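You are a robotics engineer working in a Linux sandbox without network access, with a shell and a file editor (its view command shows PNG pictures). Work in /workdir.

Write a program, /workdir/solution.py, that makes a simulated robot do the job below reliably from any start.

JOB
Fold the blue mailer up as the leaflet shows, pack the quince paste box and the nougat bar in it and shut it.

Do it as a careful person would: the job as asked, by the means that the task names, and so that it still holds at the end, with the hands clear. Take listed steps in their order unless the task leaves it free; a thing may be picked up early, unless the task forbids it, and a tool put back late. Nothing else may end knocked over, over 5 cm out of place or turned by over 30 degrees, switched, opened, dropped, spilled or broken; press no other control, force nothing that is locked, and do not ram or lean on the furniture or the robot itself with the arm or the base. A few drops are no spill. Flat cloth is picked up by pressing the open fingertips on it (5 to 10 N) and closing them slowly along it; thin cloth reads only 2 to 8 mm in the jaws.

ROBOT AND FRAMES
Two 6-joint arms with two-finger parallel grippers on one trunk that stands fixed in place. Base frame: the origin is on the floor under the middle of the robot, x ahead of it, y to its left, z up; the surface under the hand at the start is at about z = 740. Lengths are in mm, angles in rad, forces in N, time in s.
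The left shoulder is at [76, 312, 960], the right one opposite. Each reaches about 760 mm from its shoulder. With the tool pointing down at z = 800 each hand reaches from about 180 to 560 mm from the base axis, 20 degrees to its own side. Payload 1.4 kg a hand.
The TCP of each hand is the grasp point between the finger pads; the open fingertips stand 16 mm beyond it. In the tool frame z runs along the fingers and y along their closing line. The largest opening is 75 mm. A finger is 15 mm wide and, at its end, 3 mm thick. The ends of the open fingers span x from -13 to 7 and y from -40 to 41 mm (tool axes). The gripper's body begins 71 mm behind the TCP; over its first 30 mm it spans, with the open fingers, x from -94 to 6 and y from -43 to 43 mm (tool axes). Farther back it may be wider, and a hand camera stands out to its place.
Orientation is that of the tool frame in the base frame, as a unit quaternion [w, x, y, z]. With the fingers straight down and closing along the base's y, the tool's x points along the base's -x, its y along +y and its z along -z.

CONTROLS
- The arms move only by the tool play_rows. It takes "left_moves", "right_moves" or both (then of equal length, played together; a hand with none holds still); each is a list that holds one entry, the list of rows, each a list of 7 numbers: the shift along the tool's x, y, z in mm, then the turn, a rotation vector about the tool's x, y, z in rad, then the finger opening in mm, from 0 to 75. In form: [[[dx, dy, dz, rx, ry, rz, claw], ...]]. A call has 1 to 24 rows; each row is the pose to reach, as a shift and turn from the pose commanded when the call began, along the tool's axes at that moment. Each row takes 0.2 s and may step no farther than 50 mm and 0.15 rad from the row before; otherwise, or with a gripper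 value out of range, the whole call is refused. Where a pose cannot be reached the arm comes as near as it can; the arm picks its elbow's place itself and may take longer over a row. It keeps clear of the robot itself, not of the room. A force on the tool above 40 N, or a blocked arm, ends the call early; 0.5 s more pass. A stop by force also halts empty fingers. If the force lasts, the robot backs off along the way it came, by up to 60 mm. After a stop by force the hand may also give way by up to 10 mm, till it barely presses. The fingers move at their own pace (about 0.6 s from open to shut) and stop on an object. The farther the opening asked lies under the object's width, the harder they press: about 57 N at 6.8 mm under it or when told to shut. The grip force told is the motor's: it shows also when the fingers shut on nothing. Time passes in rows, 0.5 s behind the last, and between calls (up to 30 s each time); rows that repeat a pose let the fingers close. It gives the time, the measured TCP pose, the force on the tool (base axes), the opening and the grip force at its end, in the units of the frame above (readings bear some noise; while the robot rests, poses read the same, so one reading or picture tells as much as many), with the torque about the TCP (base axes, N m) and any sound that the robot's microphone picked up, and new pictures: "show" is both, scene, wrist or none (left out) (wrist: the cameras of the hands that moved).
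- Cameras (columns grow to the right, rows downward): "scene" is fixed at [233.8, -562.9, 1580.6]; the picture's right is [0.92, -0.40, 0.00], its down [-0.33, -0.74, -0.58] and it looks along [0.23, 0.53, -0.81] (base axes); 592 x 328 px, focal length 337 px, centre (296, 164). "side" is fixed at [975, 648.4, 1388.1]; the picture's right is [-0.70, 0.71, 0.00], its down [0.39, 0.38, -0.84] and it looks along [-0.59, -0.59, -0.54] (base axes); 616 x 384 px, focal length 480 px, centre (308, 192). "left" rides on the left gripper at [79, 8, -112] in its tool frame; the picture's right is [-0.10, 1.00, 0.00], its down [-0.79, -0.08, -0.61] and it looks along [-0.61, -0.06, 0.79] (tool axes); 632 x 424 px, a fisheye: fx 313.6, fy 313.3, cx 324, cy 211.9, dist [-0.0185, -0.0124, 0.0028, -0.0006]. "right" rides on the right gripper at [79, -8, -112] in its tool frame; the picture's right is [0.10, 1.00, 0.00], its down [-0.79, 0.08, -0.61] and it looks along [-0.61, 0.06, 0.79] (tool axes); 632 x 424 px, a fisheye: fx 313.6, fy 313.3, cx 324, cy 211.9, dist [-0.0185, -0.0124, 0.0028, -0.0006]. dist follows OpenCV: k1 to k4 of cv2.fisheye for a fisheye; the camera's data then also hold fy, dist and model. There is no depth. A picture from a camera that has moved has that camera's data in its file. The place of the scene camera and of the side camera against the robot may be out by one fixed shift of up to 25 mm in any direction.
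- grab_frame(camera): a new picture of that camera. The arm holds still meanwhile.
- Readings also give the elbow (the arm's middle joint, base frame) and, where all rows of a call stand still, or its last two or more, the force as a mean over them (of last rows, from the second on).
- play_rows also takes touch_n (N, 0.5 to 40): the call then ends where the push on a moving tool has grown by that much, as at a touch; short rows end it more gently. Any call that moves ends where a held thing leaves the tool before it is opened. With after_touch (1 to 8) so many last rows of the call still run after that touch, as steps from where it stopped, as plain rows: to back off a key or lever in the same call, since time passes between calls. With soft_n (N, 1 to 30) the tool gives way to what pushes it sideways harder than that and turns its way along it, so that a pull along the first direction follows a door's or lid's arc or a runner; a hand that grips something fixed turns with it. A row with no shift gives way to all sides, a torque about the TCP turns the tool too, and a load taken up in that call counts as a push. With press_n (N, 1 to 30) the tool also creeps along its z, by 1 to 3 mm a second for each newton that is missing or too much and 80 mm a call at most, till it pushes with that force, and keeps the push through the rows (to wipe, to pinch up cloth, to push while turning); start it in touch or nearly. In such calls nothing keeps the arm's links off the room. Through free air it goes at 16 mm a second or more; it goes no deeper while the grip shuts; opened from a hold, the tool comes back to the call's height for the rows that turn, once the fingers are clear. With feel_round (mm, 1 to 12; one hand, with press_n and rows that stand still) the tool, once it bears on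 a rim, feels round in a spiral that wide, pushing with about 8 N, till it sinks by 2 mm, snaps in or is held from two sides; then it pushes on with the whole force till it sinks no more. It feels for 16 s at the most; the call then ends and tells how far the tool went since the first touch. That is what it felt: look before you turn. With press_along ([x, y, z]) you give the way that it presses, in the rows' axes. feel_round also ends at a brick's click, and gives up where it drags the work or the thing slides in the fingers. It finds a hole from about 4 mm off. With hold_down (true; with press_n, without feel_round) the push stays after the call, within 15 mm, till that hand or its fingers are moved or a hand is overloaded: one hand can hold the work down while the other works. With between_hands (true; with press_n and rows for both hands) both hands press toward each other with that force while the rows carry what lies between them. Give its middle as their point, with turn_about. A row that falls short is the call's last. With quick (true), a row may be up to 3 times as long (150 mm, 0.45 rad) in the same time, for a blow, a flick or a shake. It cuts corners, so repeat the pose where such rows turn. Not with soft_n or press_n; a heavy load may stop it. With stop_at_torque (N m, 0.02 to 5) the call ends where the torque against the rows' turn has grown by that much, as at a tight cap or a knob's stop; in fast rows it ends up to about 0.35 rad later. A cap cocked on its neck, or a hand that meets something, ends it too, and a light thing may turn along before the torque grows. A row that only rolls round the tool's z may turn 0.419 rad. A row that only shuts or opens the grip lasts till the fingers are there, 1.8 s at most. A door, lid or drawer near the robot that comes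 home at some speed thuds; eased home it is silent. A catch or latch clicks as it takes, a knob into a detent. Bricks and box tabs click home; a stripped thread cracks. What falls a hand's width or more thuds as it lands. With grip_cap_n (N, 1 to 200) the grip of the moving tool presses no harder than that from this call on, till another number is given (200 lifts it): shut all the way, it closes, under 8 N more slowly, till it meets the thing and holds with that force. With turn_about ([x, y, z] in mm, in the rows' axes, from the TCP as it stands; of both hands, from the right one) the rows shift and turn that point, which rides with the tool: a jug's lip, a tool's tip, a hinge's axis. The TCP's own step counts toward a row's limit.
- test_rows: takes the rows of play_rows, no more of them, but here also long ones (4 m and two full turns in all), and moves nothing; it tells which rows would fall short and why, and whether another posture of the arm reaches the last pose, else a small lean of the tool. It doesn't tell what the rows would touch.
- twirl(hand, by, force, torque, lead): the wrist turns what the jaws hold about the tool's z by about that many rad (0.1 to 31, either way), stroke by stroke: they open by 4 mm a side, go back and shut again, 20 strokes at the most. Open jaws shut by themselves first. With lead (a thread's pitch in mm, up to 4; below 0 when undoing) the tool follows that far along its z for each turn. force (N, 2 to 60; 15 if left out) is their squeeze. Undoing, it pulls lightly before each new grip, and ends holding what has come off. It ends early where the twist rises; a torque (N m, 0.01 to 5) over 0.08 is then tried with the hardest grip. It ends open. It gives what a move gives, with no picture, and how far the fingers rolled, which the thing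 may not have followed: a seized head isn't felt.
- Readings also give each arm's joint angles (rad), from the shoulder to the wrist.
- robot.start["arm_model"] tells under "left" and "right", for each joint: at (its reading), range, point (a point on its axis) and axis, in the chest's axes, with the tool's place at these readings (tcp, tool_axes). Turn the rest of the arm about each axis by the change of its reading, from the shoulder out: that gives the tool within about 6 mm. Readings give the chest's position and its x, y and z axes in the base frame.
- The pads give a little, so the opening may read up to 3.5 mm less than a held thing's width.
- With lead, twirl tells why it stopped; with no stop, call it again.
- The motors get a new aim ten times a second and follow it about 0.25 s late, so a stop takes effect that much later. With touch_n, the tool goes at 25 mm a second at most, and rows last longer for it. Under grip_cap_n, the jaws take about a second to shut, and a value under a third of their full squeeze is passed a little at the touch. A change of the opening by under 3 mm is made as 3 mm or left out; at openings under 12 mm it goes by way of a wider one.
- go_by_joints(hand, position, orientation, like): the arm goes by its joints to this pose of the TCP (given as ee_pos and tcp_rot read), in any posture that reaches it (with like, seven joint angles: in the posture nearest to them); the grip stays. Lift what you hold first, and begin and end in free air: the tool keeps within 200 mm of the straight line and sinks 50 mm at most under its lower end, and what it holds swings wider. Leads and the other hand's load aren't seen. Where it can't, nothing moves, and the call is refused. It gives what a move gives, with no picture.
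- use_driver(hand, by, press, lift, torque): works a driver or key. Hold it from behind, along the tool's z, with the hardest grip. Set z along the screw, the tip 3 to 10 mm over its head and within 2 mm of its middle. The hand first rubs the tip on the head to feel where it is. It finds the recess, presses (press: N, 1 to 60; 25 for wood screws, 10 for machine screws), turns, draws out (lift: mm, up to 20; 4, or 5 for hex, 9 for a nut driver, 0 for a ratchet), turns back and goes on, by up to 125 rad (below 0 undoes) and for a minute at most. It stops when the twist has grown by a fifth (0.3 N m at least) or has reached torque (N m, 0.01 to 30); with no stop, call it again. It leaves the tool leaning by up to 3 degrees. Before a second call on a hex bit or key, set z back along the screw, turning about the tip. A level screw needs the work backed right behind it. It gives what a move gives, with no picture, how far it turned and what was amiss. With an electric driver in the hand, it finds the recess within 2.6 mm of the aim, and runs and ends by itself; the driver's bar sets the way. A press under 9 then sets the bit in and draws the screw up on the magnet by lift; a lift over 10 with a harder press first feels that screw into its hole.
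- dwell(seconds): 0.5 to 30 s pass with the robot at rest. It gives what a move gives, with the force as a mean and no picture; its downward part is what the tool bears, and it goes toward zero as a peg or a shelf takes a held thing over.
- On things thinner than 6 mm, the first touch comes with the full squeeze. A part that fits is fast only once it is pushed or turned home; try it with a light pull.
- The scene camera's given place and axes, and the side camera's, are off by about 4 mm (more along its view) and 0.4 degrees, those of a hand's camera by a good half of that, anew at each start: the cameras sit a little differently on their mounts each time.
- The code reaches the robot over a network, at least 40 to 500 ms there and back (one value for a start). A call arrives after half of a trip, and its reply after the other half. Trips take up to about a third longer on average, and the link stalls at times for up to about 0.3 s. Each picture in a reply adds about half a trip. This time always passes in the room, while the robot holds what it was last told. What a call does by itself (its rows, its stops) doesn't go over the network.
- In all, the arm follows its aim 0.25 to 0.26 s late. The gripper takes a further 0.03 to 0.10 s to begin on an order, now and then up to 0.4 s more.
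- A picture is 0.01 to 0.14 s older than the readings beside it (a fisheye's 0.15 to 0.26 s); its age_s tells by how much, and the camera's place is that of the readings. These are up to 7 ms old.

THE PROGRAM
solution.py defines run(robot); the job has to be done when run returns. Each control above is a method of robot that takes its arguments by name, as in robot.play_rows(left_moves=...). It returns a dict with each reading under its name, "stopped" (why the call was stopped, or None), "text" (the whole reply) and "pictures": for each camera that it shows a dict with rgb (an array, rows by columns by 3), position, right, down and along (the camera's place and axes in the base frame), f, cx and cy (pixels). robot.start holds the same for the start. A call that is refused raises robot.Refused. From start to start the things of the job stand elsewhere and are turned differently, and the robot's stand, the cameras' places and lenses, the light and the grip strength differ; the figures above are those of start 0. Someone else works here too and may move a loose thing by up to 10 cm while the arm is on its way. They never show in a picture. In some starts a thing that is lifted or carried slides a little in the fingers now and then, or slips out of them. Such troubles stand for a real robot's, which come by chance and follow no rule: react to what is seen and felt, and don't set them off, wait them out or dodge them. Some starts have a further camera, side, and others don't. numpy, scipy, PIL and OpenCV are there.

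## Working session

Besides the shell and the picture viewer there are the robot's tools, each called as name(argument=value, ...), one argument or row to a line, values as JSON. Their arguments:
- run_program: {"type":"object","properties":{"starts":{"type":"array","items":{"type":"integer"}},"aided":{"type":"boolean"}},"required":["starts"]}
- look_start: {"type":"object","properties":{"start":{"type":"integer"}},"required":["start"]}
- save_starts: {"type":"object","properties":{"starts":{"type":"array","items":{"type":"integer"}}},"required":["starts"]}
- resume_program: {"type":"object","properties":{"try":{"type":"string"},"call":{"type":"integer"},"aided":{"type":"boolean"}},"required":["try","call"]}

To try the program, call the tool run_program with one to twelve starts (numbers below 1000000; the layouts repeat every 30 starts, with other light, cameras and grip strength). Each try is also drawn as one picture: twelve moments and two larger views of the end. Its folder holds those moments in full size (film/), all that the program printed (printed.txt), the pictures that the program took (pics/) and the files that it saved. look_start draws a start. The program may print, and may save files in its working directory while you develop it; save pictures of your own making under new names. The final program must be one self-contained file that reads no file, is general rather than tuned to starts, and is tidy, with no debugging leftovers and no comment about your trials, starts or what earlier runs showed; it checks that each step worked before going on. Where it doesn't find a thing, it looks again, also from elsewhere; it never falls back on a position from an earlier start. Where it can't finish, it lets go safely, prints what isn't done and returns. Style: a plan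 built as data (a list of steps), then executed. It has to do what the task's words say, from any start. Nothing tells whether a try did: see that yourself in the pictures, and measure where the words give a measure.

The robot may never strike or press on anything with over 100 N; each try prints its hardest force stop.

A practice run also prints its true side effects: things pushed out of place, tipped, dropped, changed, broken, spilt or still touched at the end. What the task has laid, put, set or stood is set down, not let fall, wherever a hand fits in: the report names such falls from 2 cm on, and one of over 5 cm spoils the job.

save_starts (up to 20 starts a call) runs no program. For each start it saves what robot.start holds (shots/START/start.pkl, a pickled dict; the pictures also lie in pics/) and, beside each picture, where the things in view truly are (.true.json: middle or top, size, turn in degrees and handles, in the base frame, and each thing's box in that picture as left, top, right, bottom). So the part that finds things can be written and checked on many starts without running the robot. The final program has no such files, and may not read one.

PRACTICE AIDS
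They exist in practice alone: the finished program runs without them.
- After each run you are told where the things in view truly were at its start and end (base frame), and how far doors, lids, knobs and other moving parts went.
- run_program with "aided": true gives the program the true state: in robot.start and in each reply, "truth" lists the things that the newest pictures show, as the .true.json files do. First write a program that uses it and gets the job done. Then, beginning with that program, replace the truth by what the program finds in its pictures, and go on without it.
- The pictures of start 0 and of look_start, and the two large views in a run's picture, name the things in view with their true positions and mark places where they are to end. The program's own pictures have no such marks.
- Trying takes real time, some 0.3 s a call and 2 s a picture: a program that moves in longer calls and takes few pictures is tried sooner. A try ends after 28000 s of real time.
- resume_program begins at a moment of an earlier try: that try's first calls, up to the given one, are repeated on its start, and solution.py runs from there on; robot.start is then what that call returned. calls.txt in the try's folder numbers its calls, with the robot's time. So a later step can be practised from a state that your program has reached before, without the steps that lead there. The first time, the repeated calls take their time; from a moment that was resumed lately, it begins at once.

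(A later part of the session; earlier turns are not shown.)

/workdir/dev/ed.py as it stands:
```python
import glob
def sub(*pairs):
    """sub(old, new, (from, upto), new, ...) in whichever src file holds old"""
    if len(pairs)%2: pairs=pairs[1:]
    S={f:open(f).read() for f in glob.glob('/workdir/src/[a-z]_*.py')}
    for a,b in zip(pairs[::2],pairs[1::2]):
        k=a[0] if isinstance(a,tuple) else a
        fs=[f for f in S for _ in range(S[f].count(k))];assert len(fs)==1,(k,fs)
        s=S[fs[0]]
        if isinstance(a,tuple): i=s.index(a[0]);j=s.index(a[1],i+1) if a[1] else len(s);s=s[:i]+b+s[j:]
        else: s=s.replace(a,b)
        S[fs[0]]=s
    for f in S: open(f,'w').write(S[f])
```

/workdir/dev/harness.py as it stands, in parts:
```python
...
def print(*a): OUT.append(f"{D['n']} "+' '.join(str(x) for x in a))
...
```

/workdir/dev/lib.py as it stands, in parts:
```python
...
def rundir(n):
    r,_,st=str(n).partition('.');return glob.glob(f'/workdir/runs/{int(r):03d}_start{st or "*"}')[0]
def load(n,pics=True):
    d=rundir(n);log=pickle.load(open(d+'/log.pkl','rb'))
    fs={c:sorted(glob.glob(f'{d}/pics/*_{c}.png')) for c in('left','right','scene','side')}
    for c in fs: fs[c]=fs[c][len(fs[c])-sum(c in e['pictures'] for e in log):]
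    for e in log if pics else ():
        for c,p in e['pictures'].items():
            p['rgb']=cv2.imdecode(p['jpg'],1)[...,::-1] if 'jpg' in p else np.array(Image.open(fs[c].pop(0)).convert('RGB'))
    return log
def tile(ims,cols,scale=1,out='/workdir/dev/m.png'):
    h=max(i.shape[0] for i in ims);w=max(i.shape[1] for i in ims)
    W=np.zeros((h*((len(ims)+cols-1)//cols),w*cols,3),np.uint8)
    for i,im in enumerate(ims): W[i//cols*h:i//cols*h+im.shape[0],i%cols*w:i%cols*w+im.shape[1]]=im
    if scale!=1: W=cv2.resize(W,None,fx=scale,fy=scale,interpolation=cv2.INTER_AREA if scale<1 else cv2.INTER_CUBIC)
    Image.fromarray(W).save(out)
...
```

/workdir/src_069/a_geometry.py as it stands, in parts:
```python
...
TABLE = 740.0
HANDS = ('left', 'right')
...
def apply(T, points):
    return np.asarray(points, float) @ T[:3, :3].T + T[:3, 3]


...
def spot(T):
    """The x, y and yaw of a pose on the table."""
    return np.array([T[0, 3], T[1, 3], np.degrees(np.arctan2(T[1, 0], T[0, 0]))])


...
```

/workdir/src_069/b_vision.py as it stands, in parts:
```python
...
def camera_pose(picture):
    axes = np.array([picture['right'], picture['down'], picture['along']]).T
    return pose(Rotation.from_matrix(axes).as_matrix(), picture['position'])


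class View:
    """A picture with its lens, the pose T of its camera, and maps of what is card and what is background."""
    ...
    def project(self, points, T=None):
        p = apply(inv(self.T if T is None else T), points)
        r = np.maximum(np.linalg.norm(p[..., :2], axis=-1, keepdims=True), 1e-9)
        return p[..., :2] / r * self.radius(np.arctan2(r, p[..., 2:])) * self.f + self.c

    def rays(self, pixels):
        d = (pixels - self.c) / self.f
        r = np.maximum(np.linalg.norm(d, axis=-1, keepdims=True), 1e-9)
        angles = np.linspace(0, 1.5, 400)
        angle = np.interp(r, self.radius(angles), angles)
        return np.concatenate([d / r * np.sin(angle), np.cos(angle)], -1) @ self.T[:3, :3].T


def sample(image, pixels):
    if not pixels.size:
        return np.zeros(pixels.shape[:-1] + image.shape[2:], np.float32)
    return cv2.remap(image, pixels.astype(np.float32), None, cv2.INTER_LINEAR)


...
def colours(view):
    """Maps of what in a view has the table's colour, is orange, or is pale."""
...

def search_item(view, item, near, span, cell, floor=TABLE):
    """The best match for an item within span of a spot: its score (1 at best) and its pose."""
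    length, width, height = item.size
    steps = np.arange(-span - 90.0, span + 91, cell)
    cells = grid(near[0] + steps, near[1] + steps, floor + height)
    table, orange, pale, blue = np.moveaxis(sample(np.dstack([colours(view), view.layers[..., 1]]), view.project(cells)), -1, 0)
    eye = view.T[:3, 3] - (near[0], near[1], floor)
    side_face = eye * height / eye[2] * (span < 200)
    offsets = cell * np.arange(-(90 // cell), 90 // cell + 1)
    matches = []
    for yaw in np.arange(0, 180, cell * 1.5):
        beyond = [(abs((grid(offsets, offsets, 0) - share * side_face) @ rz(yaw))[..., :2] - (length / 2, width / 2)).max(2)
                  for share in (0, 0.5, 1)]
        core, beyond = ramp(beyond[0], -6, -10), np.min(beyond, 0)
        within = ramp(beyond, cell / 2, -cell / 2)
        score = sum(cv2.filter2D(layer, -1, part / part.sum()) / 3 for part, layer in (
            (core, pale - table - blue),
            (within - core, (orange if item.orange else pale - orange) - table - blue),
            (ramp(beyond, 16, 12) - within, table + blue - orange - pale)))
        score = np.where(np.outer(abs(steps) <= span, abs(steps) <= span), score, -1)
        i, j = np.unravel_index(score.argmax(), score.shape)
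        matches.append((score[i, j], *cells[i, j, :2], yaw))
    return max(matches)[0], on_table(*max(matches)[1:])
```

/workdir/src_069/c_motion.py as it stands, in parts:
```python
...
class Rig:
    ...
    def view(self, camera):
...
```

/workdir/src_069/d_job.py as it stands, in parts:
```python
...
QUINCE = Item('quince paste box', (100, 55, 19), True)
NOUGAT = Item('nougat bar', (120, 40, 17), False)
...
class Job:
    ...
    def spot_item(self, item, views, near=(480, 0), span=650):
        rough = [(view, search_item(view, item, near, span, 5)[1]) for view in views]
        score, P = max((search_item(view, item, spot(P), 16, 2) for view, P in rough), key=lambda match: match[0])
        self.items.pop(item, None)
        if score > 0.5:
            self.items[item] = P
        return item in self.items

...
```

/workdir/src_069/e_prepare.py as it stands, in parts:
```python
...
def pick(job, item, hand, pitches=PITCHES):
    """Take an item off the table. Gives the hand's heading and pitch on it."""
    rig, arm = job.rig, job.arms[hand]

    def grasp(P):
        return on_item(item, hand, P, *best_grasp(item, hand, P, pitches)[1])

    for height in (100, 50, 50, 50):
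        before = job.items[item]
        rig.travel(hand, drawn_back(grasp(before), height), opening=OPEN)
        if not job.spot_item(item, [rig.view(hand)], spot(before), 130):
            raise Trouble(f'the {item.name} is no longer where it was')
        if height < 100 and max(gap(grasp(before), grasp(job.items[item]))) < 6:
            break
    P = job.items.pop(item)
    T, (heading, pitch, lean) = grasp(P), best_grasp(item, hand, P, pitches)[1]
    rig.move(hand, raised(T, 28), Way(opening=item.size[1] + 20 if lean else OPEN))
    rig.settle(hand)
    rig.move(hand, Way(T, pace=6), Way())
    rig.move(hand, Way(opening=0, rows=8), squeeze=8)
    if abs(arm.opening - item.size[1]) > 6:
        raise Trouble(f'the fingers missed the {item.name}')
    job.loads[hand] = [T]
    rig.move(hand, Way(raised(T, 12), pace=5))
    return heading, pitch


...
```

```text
truly, at the end (base frame, mm): blue mailer middle [447.0, 22.0, 741.0], turned -50.0 degrees; quince paste box middle [451.0, 40.0, 752.0], turned -51.0 degrees; blue mailer inside top [450.0, 25.0, 743.0], turned -50.0 degrees; nougat bar middle [454.0, 18.0, 770.0], turned 129.0 degrees; blue mailer left wall top middle [386.0, 95.0, 805.0], turned to 82.0 degrees (shut 90.0, open 0.0); blue mailer left back ear middle [411.0, 116.0, 771.0], turned to 89.5 degrees (shut 90.0, open 0.0); blue mailer left outer wall middle [384.0, 98.0, 773.0], turned to 89.6 degrees (shut 90.0, open 0.0); blue mailer left lid wing middle [392.0, 89.0, 779.0], turned to 92.5 degrees (shut 90.0, open 0.0); blue mailer left inner wall middle [388.0, 92.0, 774.0], turned to 97.3 degrees (shut 90.0, open 0.0); blue mailer left front ear middle [361.0, 74.0, 772.0], turned to 89.5 degrees (shut 90.0, open 0.0); blue mailer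 right front ear middle [483.0, -72.0, 772.0], turned to 89.5 degrees (shut 90.0, open 0.0); blue mailer right wall top middle [508.0, -50.0, 805.0], turned to 80.5 degrees (shut 90.0, open 0.0); blue mailer front wall middle [402.0, -16.0, 773.0], turned to 89.3 degrees (shut 90.0, open 0.0); blue mailer lid middle [447.0, 23.0, 802.0], turned to 91.2 degrees (shut 90.0, open 0.0); blue mailer tuck flap middle [404.0, -14.0, 772.0], turned to 88.4 degrees (shut 90.0, open 0.0); blue mailer right lid wing middle [504.0, -44.0, 779.0], turned to 89.1 degrees (shut 90.0, open 0.0)
truly, parts that move: blue mailer left outer wall turns from 90 (shut) to 0 (open) degrees: -0 at the start, -0 to 90.5 on the way, 89.6 at the end; blue mailer left front ear turns from 90 (shut) to 0 (open) degrees: -0 at the start, -27.8 to 159.3 on the way, 89.5 at the end; blue mailer left wall top turns from 90 (shut) to 0 (open) degrees: -0 at the start, -0 to 99.3 on the way, 82 at the end; blue mailer front wall turns from 90 (shut) to 0 (open) degrees: 0 at the start, 0 to 148.1 on the way, 89.3 at the end; blue mailer left inner wall turns from 90 (shut) to 0 (open) degrees: -0 at the start, -0 to 107.4 on the way, 97.3 at the end; blue mailer left back ear turns from 90 (shut) to 0 (open) degrees: 0 at the start, -26 to 155.8 on the way, 89.5 at the end; blue mailer back wall turns from 90 (shut) to 0 (open) degrees: -0 at the start, -0 to 146.9 on the way, 91.1 at the end; blue mailer left lid wing turns from 90 (shut) to 0 (open) degrees: 0 at the start, 0 to 155.3 on the way, 92.5 at the end

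start 136: the program ran to its end; ended at 1613 s after 790 calls; force stops 0; side effects: none; picture: runs/069_start136/film.png
truly, at the start (base frame, mm): blue mailer middle [424.0, -21.0, 741.0], turned 125.0 degrees; quince paste box middle [489.0, 293.0, 749.0], turned -2.0 degrees; blue mailer inside top [420.0, -24.0, 743.0], turned 125.0 degrees; nougat bar middle [443.0, -344.0, 748.0], turned -128.0 degrees; blue mailer lid middle [277.0, -124.0, 741.0], turned to -0.0 degrees (shut 90.0, open 0.0); blue mailer back wall middle [349.0, -73.0, 741.0], turned to -0.0 degrees (shut 90.0, open 0.0); blue mailer left lid wing middle [339.0, -215.0, 741.0], turned to 0.0 degrees (shut 90.0, open 0.0); blue mailer tuck flap middle [207.0, -173.0, 741.0], turned to -0.0 degrees (shut 90.0, open 0.0); blue mailer left back ear middle [420.0, -172.0, 741.0], turned to 0.0 degrees (shut 90.0, open 0.0); blue mailer right lid wing middle [213.0, -34.0, 741.0], turned to 0.0 degrees (shut 90.0, open 0.0); blue mailer right wall top middle [329.0, 114.0, 741.0], turned to 0.0 degrees (shut 90.0, open 0.0); blue mailer right inner wall middle [310.0, 142.0, 741.0], turned to 0.0 degrees (shut 90.0, open 0.0); blue mailer right outer wall middle [349.0, 85.0, 741.0], turned to -0.0 degrees (shut 90.0, open 0.0); blue mailer right back ear middle [281.0, 27.0, 741.0], turned to 0.0 degrees (shut 90.0, open 0.0); blue mailer right front ear middle [427.0, 129.0, 741.0], turned to -0.0 degrees (shut 90.0, open 0.0); blue mailer left outer wall middle [498.0, -128.0, 741.0], turned to -0.0 degrees (shut 90.0, open 0.0)
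truly, at the end (base frame, mm): blue mailer middle [454.0, 14.0, 741.0], turned -50.0 degrees; quince paste box middle [457.0, 27.0, 752.0], turned -51.0 degrees; blue mailer inside top [457.0, 16.0, 743.0], turned -50.0 degrees; nougat bar middle [467.0, 2.0, 770.0], turned 127.0 degrees; blue mailer left wall top middle [394.0, 87.0, 805.0], turned to 82.1 degrees (shut 90.0, open 0.0); blue mailer left back ear middle [418.0, 108.0, 771.0], turned to 89.5 degrees (shut 90.0, open 0.0); blue mailer left outer wall middle [391.0, 90.0, 773.0], turned to 89.6 degrees (shut 90.0, open 0.0); blue mailer left inner wall middle [396.0, 84.0, 774.0], turned to 97.2 degrees (shut 90.0, open 0.0); blue mailer left lid wing middle [401.0, 80.0, 779.0], turned to 95.1 degrees (shut 90.0, open 0.0); blue mailer left front ear middle [368.0, 66.0, 772.0], turned to 89.5 degrees (shut 90.0, open 0.0); blue mailer right front ear middle [490.0, -80.0, 772.0], turned to 89.5 degrees (shut 90.0, open 0.0); blue mailer right wall top middle [515.0, -59.0, 805.0], turned to 80.5 degrees (shut 90.0, open 0.0); blue mailer front wall middle [409.0, -24.0, 773.0], turned to 89.3 degrees (shut 90.0, open 0.0); blue mailer lid middle [455.0, 14.0, 802.0], turned to 91.3 degrees (shut 90.0, open 0.0); blue mailer tuck flap middle [411.0, -22.0, 772.0], turned to 88.3 degrees (shut 90.0, open 0.0); blue mailer right lid wing middle [511.0, -53.0, 779.0], turned to 89.1 degrees (shut 90.0, open 0.0)
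truly, parts that move: blue mailer lid turns from 90 (shut) to 0 (open) degrees: -0 at the start, -6.3 to 91.3 on the way, 91.3 at the end; blue mailer back wall turns from 90 (shut) to 0 (open) degrees: -0 at the start, -0 to 146.2 on the way, 91 at the end; blue mailer left lid wing turns from 90 (shut) to 0 (open) degrees: 0 at the start, 0 to 159.4 on the way, 95.1 at the end; blue mailer tuck flap turns from 90 (shut) to 0 (open) degrees: -0 at the start, -0 to 116.4 on the way, 88.3 at the end; blue mailer left back ear turns from 90 (shut) to 0 (open) degrees: 0 at the start, -23.8 to 155.6 on the way, 89.5 at the end; blue mailer right lid wing turns from 90 (shut) to 0 (open) degrees: 0 at the start, -31.4 to 146.5 on the way, 89.1 at the end; blue mailer right wall top turns from 90 (shut) to 0 (open) degrees: 0 at the start, 0 to 99.7 on the way, 80.5 at the end; blue mailer right inner wall turns from 90 (shut) to 0 (open) degrees: 0 at the start, 0 to 107.5 on the way, 98.8 at the end

start 137: the program ran to its end; ended at 345 s after 185 calls; force stops 0; side effects: nougat bar was let fall 2 cm into its place; picture: runs/069_start137/film.png
truly, at the start (base frame, mm): blue mailer middle [484.0, 207.0, 741.0], turned -178.0 degrees; quince paste box middle [440.0, 415.0, 749.0], turned 44.0 degrees; blue mailer inside top [485.0, 203.0, 743.0], turned -178.0 degrees; nougat bar middle [232.0, 36.0, 748.0], turned -92.0 degrees; blue mailer right lid wing middle [381.0, 23.0, 741.0], turned to 0.0 degrees (shut 90.0, open 0.0); blue mailer right back ear middle [367.0, 113.0, 741.0], turned to 0.0 degrees (shut 90.0, open 0.0); blue mailer right front ear middle [360.0, 292.0, 741.0], turned to -0.0 degrees (shut 90.0, open 0.0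); blue mailer right inner wall middle [285.0, 199.0, 741.0], turned to 0.0 degrees (shut 90.0, open 0.0); blue mailer right wall top middle [320.0, 201.0, 741.0], turned to 0.0 degrees (shut 90.0, open 0.0); blue mailer lid middle [492.0, 28.0, 741.0], turned to -0.0 degrees (shut 90.0, open 0.0); blue mailer tuck flap middle [495.0, -57.0, 741.0], turned to -0.0 degrees (shut 90.0, open 0.0); blue mailer right outer wall middle [355.0, 202.0, 741.0], turned to -0.0 degrees (shut 90.0, open 0.0); blue mailer back wall middle [488.0, 117.0, 741.0], turned to -0.0 degrees (shut 90.0, open 0.0); blue mailer front wall middle [481.0, 297.0, 741.0], turned to 0.0 degrees (shut 90.0, open 0.0); blue mailer left lid wing middle [602.0, 32.0, 741.0], turned to 0.0 degrees (shut 90.0, open 0.0); blue mailer left front ear middle [602.0, 301.0, 741.0], turned to -0.0 degrees (shut 90.0, open 0.0)
truly, at the end (base frame, mm): blue mailer middle [484.0, 207.0, 741.0], turned -178.0 degrees; quince paste box middle [389.0, 460.0, 749.0], turned 34.0 degrees; blue mailer inside top [485.0, 203.0, 743.0], turned -178.0 degrees; nougat bar middle [459.0, 401.0, 748.0], turned -58.0 degrees; blue mailer right front ear middle [360.0, 292.0, 741.0], turned to -0.0 degrees (shut 90.0, open 0.0); blue mailer right outer wall middle [355.0, 202.0, 741.0], turned to -0.0 degrees (shut 90.0, open 0.0); blue mailer right wall top middle [320.0, 201.0, 741.0], turned to 0.0 degrees (shut 90.0, open 0.0); blue mailer right inner wall middle [285.0, 199.0, 741.0], turned to 0.0 degrees (shut 90.0, open 0.0); blue mailer front wall middle [481.0, 297.0, 741.0], turned to 0.0 degrees (shut 90.0, open 0.0); blue mailer right back ear middle [367.0, 113.0, 741.0], turned to 0.0 degrees (shut 90.0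, open 0.0); blue mailer back wall middle [488.0, 117.0, 741.0], turned to -0.0 degrees (shut 90.0, open 0.0); blue mailer left front ear middle [602.0, 301.0, 741.0], turned to -0.0 degrees (shut 90.0, open 0.0); blue mailer right lid wing middle [381.0, 23.0, 741.0], turned to 0.0 degrees (shut 90.0, open 0.0); blue mailer tuck flap middle [495.0, -57.0, 741.0], turned to -0.0 degrees (shut 90.0, open 0.0); blue mailer left outer wall middle [614.0, 212.0, 741.0], turned to -0.0 degrees (shut 90.0, open 0.0); blue mailer lid middle [492.0, 28.0, 741.0], turned to -0.0 degrees (shut 90.0, open 0.0)
truly, parts that move: blue mailer right lid wing turns from 90 (shut) to 0 (open) degrees: 0 at the start, 0 to 0 on the way, 0 at the end; blue mailer right back ear turns from 90 (shut) to 0 (open) degrees: 0 at the start, 0 to 0 on the way, 0 at the end; blue mailer right front ear turns from 90 (shut) to 0 (open) degrees: -0 at the start, -0 to -0 on the way, -0 at the end; blue mailer right inner wall turns from 90 (shut) to 0 (open) degrees: 0 at the start, 0 to 0 on the way, 0 at the end; blue mailer right wall top turns from 90 (shut) to 0 (open) degrees: 0 at the start, 0 to 0 on the way, 0 at the end; blue mailer lid turns from 90 (shut) to 0 (open) degrees: -0 at the start, -0 to -0 on the way, -0 at the end; blue mailer tuck flap turns from 90 (shut) to 0 (open) degrees: -0 at the start, -0 to -0 on the way, -0 at the end; blue mailer right outer wall turns from 90 (shut) to 0 (open) degrees: -0 at the start, -0 to -0 on the way, -0 at the end
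set the nougat bar aside: the nougat bar slipped out of the fingers
set the nougat bar aside: the move ended early: ["row 13 (row 13: the arm would meet the robot's body; short by 13.0 mm and 0.017 rad)"]
set the nougat bar aside: the move ended early: ["row 13 (row 13: the arm would meet the robot's body; short by 14.0 mm and 0.035 rad)"]
set the nougat bar aside: the move ended early: ["row 13 (row 13: the arm would meet the robot's body; short by 11.0 mm and 0.017 rad)"]
set the nougat bar aside: the move ended early: ["row 13 (row 13: the arm would meet the robot's body; short by 9.0 mm and 0.017 rad)"]
set the nougat bar aside: the move ended early: ["row 13 (row 13: the arm would meet the robot's body; short by 13.0 mm and 0.017 rad)"]
Not done: set the nougat bar aside; lay the blank out; measure the arms at the station; start the front wall; fold the front wall up; fold the back wall up; fold the right back ear in; fold the right front ear in; fold the left back ear in; fold the left front ear in; fold the left wall up and lock it; fold the right wall up and lock it; pack the quince paste box; pack the nougat bar; fold the left wing; fold the right wing; fold the flap and bend the lid forward; shut the lid

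start 141: the program ran to its end; ended at 2386 s after 1124 calls; force stops 1, the hardest at 40 N; side effects: none; picture: runs/069_start141/film.png
truly, at the start (base frame, mm): blue mailer middle [379.0, 64.0, 741.0], turned -89.0 degrees; quince paste box middle [605.0, 323.0, 749.0], turned 151.0 degrees; blue mailer inside top [383.0, 64.0, 743.0], turned -89.0 degrees; nougat bar middle [626.0, -172.0, 748.0], turned 110.0 degrees; blue mailer left inner wall middle [374.0, 263.0, 741.0], turned to 0.0 degrees (shut 90.0, open 0.0); blue mailer right inner wall middle [384.0, -135.0, 741.0], turned to 0.0 degrees (shut 90.0, open 0.0); blue mailer left wall top middle [375.0, 229.0, 741.0], turned to 0.0 degrees (shut 90.0, open 0.0); blue mailer right wall top middle [383.0, -101.0, 741.0], turned to 0.0 degrees (shut 90.0, open 0.0); blue mailer left outer wall middle [376.0, 194.0, 741.0], turned to -0.0 degrees (shut 90.0, open 0.0); blue mailer left front ear middle [287.0, 183.0, 741.0], turned to -0.0 degrees (shut 90.0, open 0.0); blue mailer right front ear middle [293.0, -59.0, 741.0], turned to -0.0 degrees (shut 90.0, open 0.0); blue mailer right outer wall middle [382.0, -66.0, 741.0], turned to -0.0 degrees (shut 90.0, open 0.0)
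truly, at the end (base frame, mm): blue mailer middle [459.0, 16.0, 741.0], turned -50.0 degrees; quince paste box middle [458.0, 30.0, 752.0], turned 129.0 degrees; nougat bar middle [470.0, 16.0, 770.0], turned -50.0 degrees; blue mailer left wall top middle [397.0, 89.0, 805.0], turned to 81.9 degrees (shut 90.0, open 0.0); blue mailer left back ear middle [422.0, 110.0, 771.0], turned to 89.5 degrees (shut 90.0, open 0.0); blue mailer left outer wall middle [395.0, 91.0, 773.0], turned to 89.6 degrees (shut 90.0, open 0.0); blue mailer left lid wing middle [405.0, 82.0, 779.0], turned to 93.9 degrees (shut 90.0, open 0.0); blue mailer left inner wall middle [400.0, 86.0, 774.0], turned to 97.4 degrees (shut 90.0, open 0.0); blue mailer left front ear middle [372.0, 68.0, 772.0], turned to 89.5 degrees (shut 90.0, open 0.0); blue mailer right front ear middle [494.0, -78.0, 772.0], turned to 89.5 degrees (shut 90.0, open 0.0); blue mailer right wall top middle [520.0, -57.0, 805.0], turned to 80.9 degrees (shut 90.0, open 0.0); blue mailer front wall middle [413.0, -22.0, 773.0], turned to 89.3 degrees (shut 90.0, open 0.0); blue mailer lid middle [459.0, 16.0, 802.0], turned to 91.5 degrees (shut 90.0, open 0.0); blue mailer tuck flap middle [415.0, -20.0, 772.0], turned to 88.1 degrees (shut 90.0, open 0.0); blue mailer right lid wing middle [515.0, -50.0, 779.0], turned to 91.6 degrees (shut 90.0, open 0.0); blue mailer back wall middle [503.0, 53.0, 773.0], turned to 90.8 degrees (shut 90.0, open 0.0)
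truly, parts that move: blue mailer left inner wall turns from 90 (shut) to 0 (open) degrees: 0 at the start, 0 to 107.2 on the way, 97.4 at the end; blue mailer right inner wall turns from 90 (shut) to 0 (open) degrees: 0 at the start, 0 to 102.7 on the way, 98.4 at the end; blue mailer left wall top turns from 90 (shut) to 0 (open) degrees: 0 at the start, 0 to 99.2 on the way, 81.9 at the end; blue mailer right wall top turns from 90 (shut) to 0 (open) degrees: 0 at the start, 0 to 99.8 on the way, 80.9 at the end; blue mailer left outer wall turns from 90 (shut) to 0 (open) degrees: -0 at the start, -0 to 90.5 on the way, 89.6 at the end; blue mailer left front ear turns from 90 (shut) to 0 (open) degrees: -0 at the start, -27.8 to 159.4 on the way, 89.5 at the end; blue mailer right front ear turns from 90 (shut) to 0 (open) degrees: -0 at the start, -27.8 to 153 on the way, 89.5 at the end; blue mailer right outer wall turns from 90 (shut) to 0 (open) degrees: -0 at the start, -0 to 90.4 on the way, 89.6 at the end
set the nougat bar aside: the move ended early: ['row 16 (row 16: joint 6 at its end (1 is at the shoulder); short by 3.0 mm and 0.122 rad)']
set the nougat bar aside: the move ended early: ['row 16 (row 16: joint 6 at its end (1 is at the shoulder); short by 3.0 mm and 0.122 rad)']
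set the nougat bar aside: the move ended early: ['row 13 (row 13: joint 6 at its end (1 is at the shoulder); short by 3.0 mm and 0.122 rad)']
set the nougat bar aside: the move ended early: ['row 16 (row 16: joint 6 at its end (1 is at the shoulder); short by 3.0 mm and 0.122 rad)']
set the nougat bar aside: the move ended early: stopped in row 1 (right hand): the force on the tool passed its limit at 40 N (the readings are from after the stop); the commanded pose is now the measured one
pack the nougat bar: the nougat bar slipped out of the fingers
pack the nougat bar: the nougat bar slipped out of the fingers

start 143: the program ran to its end; ended at 1832 s after 834 calls; force stops 0; side effects: none; picture: runs/069_start143/film.png
truly, at the start (base frame, mm): blue mailer middle [435.0, 40.0, 741.0], turned -165.0 degrees; quince paste box middle [593.0, 258.0, 749.0], turned -168.0 degrees; blue mailer inside top [436.0, 36.0, 743.0], turned -165.0 degrees; nougat bar middle [388.0, -265.0, 748.0], turned -94.0 degrees; blue mailer right back ear middle [342.0, -78.0, 741.0], turned to 0.0 degrees (shut 90.0, open 0.0); blue mailer right lid wing middle [376.0, -163.0, 741.0], turned to 0.0 degrees (shut 90.0, open 0.0); blue mailer right wall top middle [276.0, -4.0, 741.0], turned to -0.0 degrees (shut 90.0, open 0.0); blue mailer right outer wall middle [310.0, 5.0, 741.0], turned to -0.0 degrees (shut 90.0, open 0.0); blue mailer right inner wall middle [243.0, -13.0, 741.0], turned to -0.0 degrees (shut 90.0, open 0.0); blue mailer back wall middle [459.0, -47.0, 741.0], turned to -0.0 degrees (shut 90.0, open 0.0); blue mailer lid middle [483.0, -133.0, 741.0], turned to -0.0 degrees (shut 90.0, open 0.0); blue mailer tuck flap middle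 [505.0, -215.0, 741.0], turned to -0.0 degrees (shut 90.0, open 0.0); blue mailer right front ear middle [295.0, 94.0, 741.0], turned to -0.0 degrees (shut 90.0, open 0.0); blue mailer front wall middle [411.0, 127.0, 741.0], turned to 0.0 degrees (shut 90.0, open 0.0); blue mailer left lid wing middle [589.0, -104.0, 741.0], turned to 0.0 degrees (shut 90.0, open 0.0); blue mailer left back ear middle [576.0, -14.0, 741.0], turned to 0.0 degrees (shut 90.0, open 0.0)
truly, at the end (base frame, mm): blue mailer middle [469.0, 21.0, 741.0], turned -48.0 degrees; quince paste box middle [468.0, 34.0, 752.0], turned 131.0 degrees; blue mailer inside top [472.0, 24.0, 743.0], turned -48.0 degrees; nougat bar middle [478.0, 9.0, 770.0], turned 130.0 degrees; blue mailer left wall top middle [405.0, 92.0, 805.0], turned to 82.2 degrees (shut 90.0, open 0.0); blue mailer left back ear middle [429.0, 114.0, 771.0], turned to 89.5 degrees (shut 90.0, open 0.0); blue mailer left outer wall middle [403.0, 95.0, 773.0], turned to 89.6 degrees (shut 90.0, open 0.0); blue mailer left inner wall middle [408.0, 90.0, 774.0], turned to 97.1 degrees (shut 90.0, open 0.0); blue mailer left lid wing middle [413.0, 85.0, 779.0], turned to 95.2 degrees (shut 90.0, open 0.0); blue mailer left front ear middle [381.0, 70.0, 772.0], turned to 89.5 degrees (shut 90.0, open 0.0); blue mailer right wall top middle [532.0, -50.0, 805.0], turned to 81.4 degrees (shut 90.0, open 0.0); blue mailer front wall middle [424.0, -18.0, 773.0], turned to 89.3 degrees (shut 90.0, open 0.0); blue mailer tuck flap middle [427.0, -16.0, 772.0], turned to 88.4 degrees (shut 90.0, open 0.0); blue mailer lid middle [469.0, 22.0, 802.0], turned to 91.2 degrees (shut 90.0, open 0.0); blue mailer right lid wing middle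 [527.0, -43.0, 779.0], turned to 89.7 degrees (shut 90.0, open 0.0); blue mailer back wall middle [512.0, 60.0, 773.0], turned to 91.1 degrees (shut 90.0, open 0.0)
truly, parts that move: blue mailer right back ear turns from 90 (shut) to 0 (open) degrees: 0 at the start, -24.2 to 151.9 on the way, 89.5 at the end; blue mailer right lid wing turns from 90 (shut) to 0 (open) degrees: 0 at the start, -26.9 to 150.5 on the way, 89.7 at the end; blue mailer right wall top turns from 90 (shut) to 0 (open) degrees: -0 at the start, -0 to 98.4 on the way, 81.4 at the end; blue mailer right outer wall turns from 90 (shut) to 0 (open) degrees: -0 at the start, -0 to 90.4 on the way, 89.6 at the end; blue mailer right inner wall turns from 90 (shut) to 0 (open) degrees: -0 at the start, -0 to 106.1 on the way, 97.8 at the end; blue mailer back wall turns from 90 (shut) to 0 (open) degrees: -0 at the start, -0 to 146.3 on the way, 91.1 at the end; blue mailer lid turns from 90 (shut) to 0 (open) degrees: -0 at the start, -1.6 to 91.2 on the way, 91.2 at the end; blue mailer tuck flap turns from 90 (shut) to 0 (open) degrees: -0 at the start, -0.1 to 111.4 on the way, 88.4 at the end
set the quince paste box aside: the fingers missed the quince paste box
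free the left hand: the move ended early: ['row 1 (row 1: joint 3 at its end (1 is at the shoulder); short by 3.0 mm and 0.017 rad)']
```

```bash
cd /workdir/dev; ls ../runs/069_start127/film ../runs/069_start137/film; tail -75 ../runs/069_start137/calls.txt | cut -c1-150; ls ../runs/069_start137/pics | tail -30 | tr '\n' ' '
```

```text
../runs/069_start127/film:
00_0s.png
01_48s.png
02_86s.png
03_157s.png
04_248s.png
05_387s.png
06_544s.png
07_754s.png
08_934s.png
09_1155s.png
10_1357s.png
11_1660s.png

../runs/069_start137/film:
00_0s.png
01_16s.png
02_39s.png
03_64s.png
04_80s.png
05_100s.png
06_124s.png
07_165s.png
08_196s.png
09_247s.png
10_297s.png
11_345s.png
111 222.3 s go_by_joints
112 223.2 s go_by_joints
113 224.4 s dwell
114 224.5 s grab_frame
115 224.8 s grab_frame
116 225.7 s grab_frame
117 226.0 s grab_frame
118 229.6 s play_rows
119 230.8 s dwell
120 230.9 s grab_frame
121 233.6 s play_rows
122 234.7 s dwell
123 234.9 s grab_frame
124 238.3 s play_rows
125 239.2 s go_by_joints
126 242.7 s play_rows
127 243.9 s dwell
128 244.0 s grab_frame
129 246.6 s play_rows
130 247.8 s dwell
131 248.0 s grab_frame
132 251.4 s play_rows
133 252.3 s go_by_joints
134 262.5 s play_rows
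135 263.8 s play_rows
136 266.2 s play_rows
137 268.5 s play_rows
138 271.6 s play_rows
139 272.5 s go_by_joints
140 273.4 s go_by_joints
141 274.6 s dwell
142 274.7 s grab_frame
143 275.2 s grab_frame
144 279.5 s play_rows
145 280.8 s play_rows
146 283.3 s play_rows
147 285.8 s play_rows
148 288.6 s play_rows
149 289.5 s go_by_joints
150 290.4 s go_by_joints
151 291.6 s dwell
152 291.8 s grab_frame
153 292.0 s grab_frame
154 296.6 s play_rows
155 297.9 s play_rows
156 300.4 s play_rows
157 302.6 s play_rows
158 305.7 s play_rows
159 306.6 s go_by_joints
160 307.5 s go_by_joints
161 308.7 s dwell
162 308.8 s grab_frame
163 309.1 s grab_frame
164 313.6 s play_rows
165 314.9 s play_rows
166 317.4 s play_rows
167 319.6 s play_rows
168 322.5 s play_rows
169 323.4 s go_by_joints
170 324.3 s go_by_joints
171 325.5 s dwell
172 325.6 s grab_frame
173 325.9 s grab_frame
174 330.5 s play_rows
175 331.8 s play_rows
176 334.3 s play_rows
177 336.6 s play_rows
178 339.9 s play_rows
179 340.8 s go_by_joints
180 341.6 s go_by_joints
181 342.8 s dwell
182 343.0 s grab_frame
183 343.2 s grab_frame
184 344.2 s grab_frame
185 344.5 s grab_frame
150_left.json 150_left.png 155_right.json 155_right.png 159_right.json 159_right.png 171_left.json 171_left.png 172_right.json 172_right.png 182_left.json 182_left.png 183_right.json 183_right.png 193_left.json 193_left.png 194_right.json 194_right.png 204_left.json 204_left.png 205_right.json 205_right.png 215_left.json 215_left.png 216_right.json 216_right.png 217_left.json 217_left.png 218_right.json 218_right.png 
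```

View /workdir/runs/069_start137/film.png

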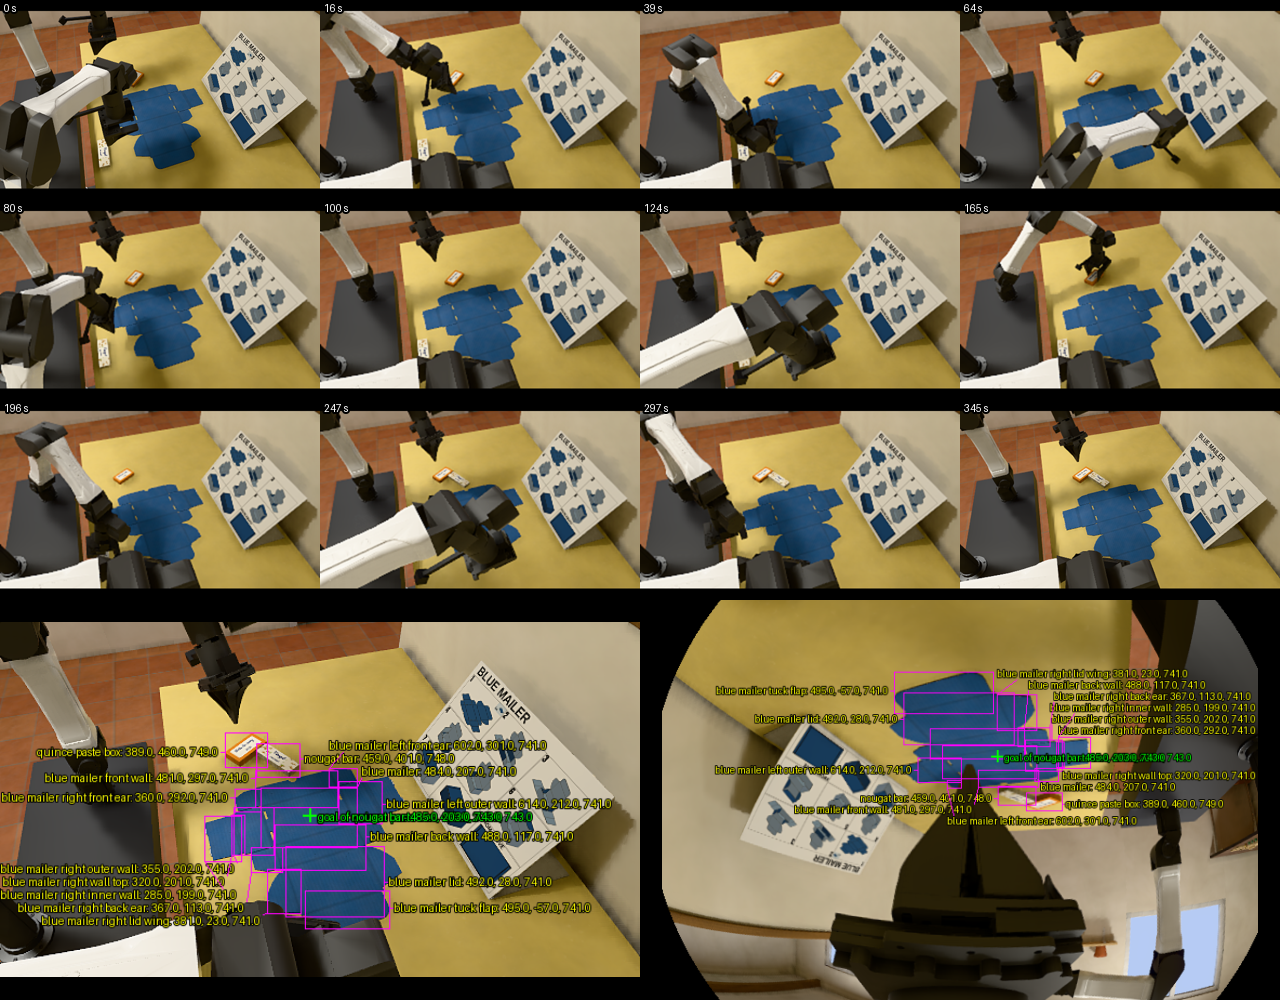

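```bash
cd /workdir/dev; ls ../runs/069_start137/pics/*.png | xargs -n1 basename | tail -28 | head -18 | tr '\n' ' '; cat ../runs/069_start137/pics/150_left.json | head -c 600; cat >> lib.py <<'E'
def picview(run,name):
    d=rundir(run)+'/pics/'+name;p=json.load(open(d+'.json'));p['rgb']=np.array(Image.open(d+'.png').convert('RGB'));return View(p,camera_pose(p))
E
```

```text
079_left.png 085_right.png 089_right.png 095_left.png 098_left.png 112_left.png 118_left.png 121_left.png 140_left.png 141_right.png 142_left.png 143_right.png 146_left.png 150_left.png 155_right.png 159_right.png 171_left.png 172_right.png {"position": [269.6, 232.1, 1124.0], "right": [0.0195, 0.9988, 0.0448], "down": [0.4379, -0.0488, 0.8977], "along": [0.8988, 0.0021, -0.4384], "f": 313.6, "cx": 324.0, "cy": 211.9, "fy": 313.3, "dist": [-0.0185, -0.0124, 0.0028, -0.0006], "model": "fisheye", "age_s": 0.246}
```

```bash
cd /workdir/dev; cat > t1.py <<'E'
from lib import *
ims=[]
for n in ('142_left','143_right','146_left','150_left','155_right','159_right'):
    v=picview('69.137',n);s,P=search_item(v,NOUGAT,(480,0),650,5);s2,P2=search_item(v,NOUGAT,spot(P),16,2)
    s3,P3=search_item(v,NOUGAT,(459,401),50,2)
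    print(n,round(s,2),spot(P),round(s2,2),spot(P2),'true',round(s3,2),spot(P3))
    im=v.rgb.astype(np.uint8).copy();cv2.polylines(im,[v.project(apply(P2,[(-60,-20,17),(60,-20,17),(60,20,17),(-60,20,17)])).astype(np.int32)],True,(255,0,0));ims.append(im[::-1,::-1])
tile(ims,3,.7)
E
python3 t1.py
```

```text
142_left 0.66 [170.   35.   97.5] 0.74 [164.  19.  93.] true 0.06 [471. 351. 126.]
143_right 0.63 [880. 370.  45.] 0.71 [884. 378.  45.] true 0.63 [509. 451. 117.]
146_left 0.7 [455. 420. 120.] 0.67 [457. 420. 120.] true 0.67 [457. 419. 120.]
150_left 0.67 [450. 405. 120.] 0.65 [454. 407. 126.] true 0.64 [453. 407. 126.]
155_right 0.63 [930.  370.   37.5] 0.66 [914. 358.  36.] true 0.63 [509. 409. 114.]
159_right 0.71 [920.  -85.    7.5] 0.73 [922. -85.   6.] true 0.42 [509. 451. 138.]
```

View /workdir/dev/m.png

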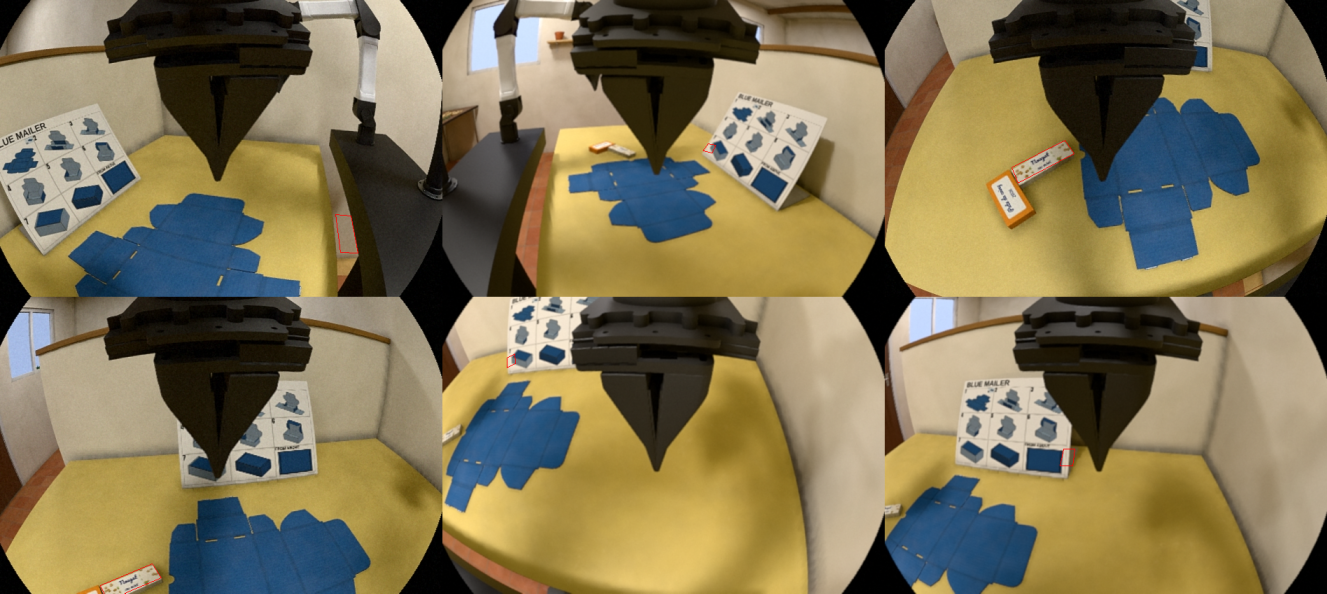

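```bash
cd /workdir/dev; nproc; cat > t1.py <<'E'
from lib import *
from multiprocessing import Pool
cv2.setNumThreads(1)
def one(d):
    r=d.split('/')[-1].replace('_start','.');ck=pickle.load(open(d+'/ck.pkl','rb'));L=load(r)
    a,b=ck[1]['D']['n'],ck[2]['D']['n']
    views=[View(p,e['cam'][c]) for e in L if a<e['n']<=b for c,p in e['pictures'].items() if c in HANDS][:6]
    o=[r]
    for item in (QUINCE,NOUGAT):
        t=np.array(ck[2]['D']['items'][item.name]['centre'][:2])
        C=[search_item(v,item,spot(search_item(v,item,(480,0),650,5)[1]),16,2) for v in views]
        R=[]
        for s,P in C:
            sc=np.array([search_item(v,item,spot(P),15,5)[0] for v in views])
            R.append((np.linalg.norm(P[:2,3]-t)<40,s,np.sort(sc)[-2],np.clip(sc-.35,0,1).sum(),P[0,3]))
        T=np.array([x[1:] for x in R if x[0]] or [[0]*4]).max(0);F=np.array([x[1:] for x in R if not x[0]] or [[0]*4]).max(0)
        o.append(item.name[0]+' '+' '.join(f'{100*x:.0f}/{100*y:.0f}' for x,y in zip(T[:3],F[:3])))
    return ' | '.join(o)
with Pool(4) as p: print('\n'.join(p.map(one,sorted(glob.glob('/workdir/runs/06[56]_*')))))
E
time python3 t1.py
```

```text
2
065.78 | q 76/47 74/45 167/26 | n 82/60 79/60 175/71
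065.79 | q 83/40 74/41 84/13 | n 78/68 73/66 142/96
065.80 | q 78/49 68/46 128/33 | n 90/69 82/65 186/91
065.82 | q 79/0 71/0 182/0 | n 85/69 75/65 124/131
065.84 | q 82/47 72/40 114/18 | n 87/72 76/58 170/68
065.85 | q 82/36 71/44 80/22 | n 85/66 82/62 206/124
065.86 | q 81/40 70/43 154/26 | n 82/73 80/67 164/99
065.87 | q 80/44 77/44 132/39 | n 85/64 82/62 220/82
066.102 | q 81/44 76/44 192/31 | n 79/72 75/65 142/95
066.115 | q 62/44 60/43 53/27 | n 87/70 84/65 220/138
066.117 | q 77/46 73/45 109/44 | n 87/65 84/63 232/84
066.78 | q 75/48 73/46 152/31 | n 82/60 80/60 174/69
066.88 | q 81/43 74/40 80/13 | n 79/71 73/66 119/138
066.89 | q 66/53 64/26 130/18 | n 82/75 75/67 134/138
066.91 | q 80/45 76/36 162/10 | n 81/69 74/65 92/170
066.92 | q 79/48 70/45 73/44 | n 86/68 82/67 220/95
066.94 | q 82/43 80/45 169/29 | n 84/70 81/56 193/49
066.95 | q 82/38 74/42 134/15 | n 81/73 75/66 137/144
real	3m37.934s
user	6m15.703s
sys	0m11.658s
```

```bash
cd /workdir/dev; cat > t2.py <<'E'
from ed import sub
sub("def search_item(view",'''def backdrop(view, pale):
    """The map of pale patches that cover too much of the table to be an item, such as the walls and the leaflet."""
    patches = cv2.connectedComponents((pale > 0.5).astype(np.uint8))[1]
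    steepness = np.maximum(-view.rays(np.dstack(np.indices(pale.shape)[::-1]))[..., 2], 0.05)
    areas = np.bincount(patches.ravel(), ((view.T[2, 3] - TABLE) / view.f[0]) ** 2 / steepness.ravel() ** 3)
    return (patches > 0) & (areas[patches] > 20000)


def search_item(view''',
'''    table, orange, pale, blue = np.moveaxis(sample(np.dstack([colours(view), view.layers[..., 1]]), view.project(cells)), -1, 0)
''','''    maps = np.dstack([colours(view), view.layers[..., 1]])
    if span > 100:
        maps[backdrop(view, maps[..., 2]), 2] *= 0.4
    table, orange, pale, blue = np.moveaxis(sample(maps, view.project(cells)), -1, 0)
''',
'''        rough = [(view, search_item(view, item, near, span, 5)[1]) for view in views]
        score, P = max((search_item(view, item, spot(P), 16, 2) for view, P in rough), key=lambda match: match[0])
''','''        rough = [(view, *search_item(view, item, near, span, 5)) for view in views]
        _, score, P = max(((first, *search_item(view, item, spot(P), 16, 2)) for view, first, P in rough),
                          key=lambda match: sum(match[:2]))
''',
"        before = job.items[item]\n","        before = job.items.pop(item)\n")
E
python3 t2.py; cat > t1.py <<'E'
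from lib import *
from multiprocessing import Pool
cv2.setNumThreads(1)
def one(d):
    r=d.split('/')[-1].replace('_start','.')
    if '069' in r: views=[picview('69.137',n) for n in ('142_left','143_right','146_left','150_left','155_right','159_right')];t=(459,401)
    else:
        ck=pickle.load(open(d+'/ck.pkl','rb'));L=load(r)
        a,b=ck[1]['D']['n'],ck[2]['D']['n']
        views=[View(p,e['cam'][c]) for e in L if a<e['n']<=b for c,p in e['pictures'].items() if c in HANDS][:6]
        t=np.array(ck[2]['D']['items'][NOUGAT.name]['centre'][:2])
    R=[]
    for v in views:
        s0,P=search_item(v,NOUGAT,(480,0),650,5);s,P=search_item(v,NOUGAT,spot(P),16,2);R.append((np.linalg.norm(P[:2,3]-t)<70,round(50*(s0+s)),round(100*s),int(P[0,3]),int(P[1,3])))
    return f"{r} {max([x[1:] for x in R if x[0]])} {max([x[1:] for x in R if not x[0]] or [0])}"
with Pool(2) as p: print('\n'.join(p.map(one,sorted(glob.glob('/workdir/runs/06[56]_*'))+['069_start137'])))
E
time python3 t1.py; sed -n 84,200p ../runs/069_start141/calls.txt | awk '{printf "%s:%s:%s ",$1,$2,substr($4,1,2)}'
```

```text
065.78 (83, 82, 397, -305) (35, 31, 462, 320)
065.79 (80, 78, 367, -243) (50, 65, 771, 249)
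065.80 (85, 90, 422, -298) (46, 57, 886, 17)
065.82 (84, 85, 309, -345) (47, 60, 741, 143)
065.84 (81, 87, 484, -270) 0
065.85 (85, 85, 526, -195) 0
065.86 (83, 82, 479, -290) (54, 73, 812, 316)
065.87 (85, 85, 650, -183) (50, 67, 837, 322)
066.102 (79, 79, 412, -265) (35, 30, 666, 298)
066.115 (85, 87, 524, -188) 0
066.117 (86, 87, 653, -185) (25, 18, 533, 529)
066.78 (83, 82, 397, -305) (35, 32, 457, 317)
066.88 (77, 76, 243, -201) (49, 65, 751, 212)
066.89 (83, 82, 377, -337) (56, 74, 780, -104)
066.91 (81, 81, 399, -466) (51, 68, 719, 101)
066.92 (82, 86, 631, -243) (51, 68, 791, 257)
066.94 (81, 84, 482, -349) (54, 70, 938, -176)
066.95 (81, 81, 526, -359) (54, 71, 156, 451)
069.137 (68, 67, 457, 420) (65, 69, 505, 461)
84:176.5:pl 85:177.9:pl 86:181.7:pl 87:183.8:pl 88:187.0:pl 89:188.3:dw 90:188.5:gr 91:192.3:pl 92:193.3:go 93:197.6:pl 94:198.9:dw 95:199.1:gr 96:205.6:pl 97:207.9:pl 98:209.2:dw 99:209.5:gr 100:216.2:pl 101:218.7:pl 102:220.0:dw 103:220.2:gr 104:226.9:pl 105:229.2:pl 106:230.6:dw 107:230.8:gr 108:236.1:pl 109:237.5:pl 110:240.3:pl 111:242.7:pl 112:248.3:pl 113:251.3:pl 114:252.3:go 115:253.6:dw 116:253.8:gr 117:254.2:gr 118:255.2:gr 119:255.6:gr 120:259.5:pl 121:260.7:dw 122:261.0:gr 123:263.7:pl 124:265.0:dw 125:265.2:gr 126:268.8:pl 127:269.8:go 128:273.3:pl 129:274.6:dw 130:274.8:gr 131:277.6:pl 132:278.8:dw 133:279.0:gr 134:282.6:pl 135:283.6:go 136:296.2:pl 137:297.4:pl 138:298.7:dw 139:298.9:gr 140:302.1:pl 141:303.4:dw 142:303.6:gr 143:310.1:pl 144:312.5:pl 145:313.8:dw 146:314.0:gr 147:320.5:pl 148:323.0:pl 149:324.3:dw 150:324.6:gr 151:329.7:pl 152:331.0:pl 153:333.8:pl 154:336.2:pl 155:341.9:pl 156:344.6:pl 157:345.6:go 158:346.8:dw 159:347.1:gr 160:347.5:gr 161:348.6:gr 162:349.0:gr 163:352.7:pl 164:353.9:dw 165:354.2:gr 166:356.9:pl 167:358.1:dw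 168:358.4:gr 169:361.9:pl 170:362.9:go 171:366.5:pl 172:367.7:dw 173:367.9:gr 174:370.7:pl 175:371.9:dw 176:372.2:gr 177:375.7:pl 178:376.7:go 179:389.9:pl 180:391.3:pl 181:392.5:dw 182:392.8:gr 183:399.4:pl 184:401.7:pl 185:403.0:dw 186:403.2:gr 187:410.1:pl 188:412.5:pl 189:413.8:dw 190:414.0:gr 191:420.8:pl 192:423.2:pl 193:424.5:dw 194:424.8:gr 195:429.3:pl 196:430.9:pl 197:433.5:pl 198:435.9:pl 199:440.1:pl 200:441.1:go 
real	2m17.066s
user	2m59.198s
sys	0m4.583s
```

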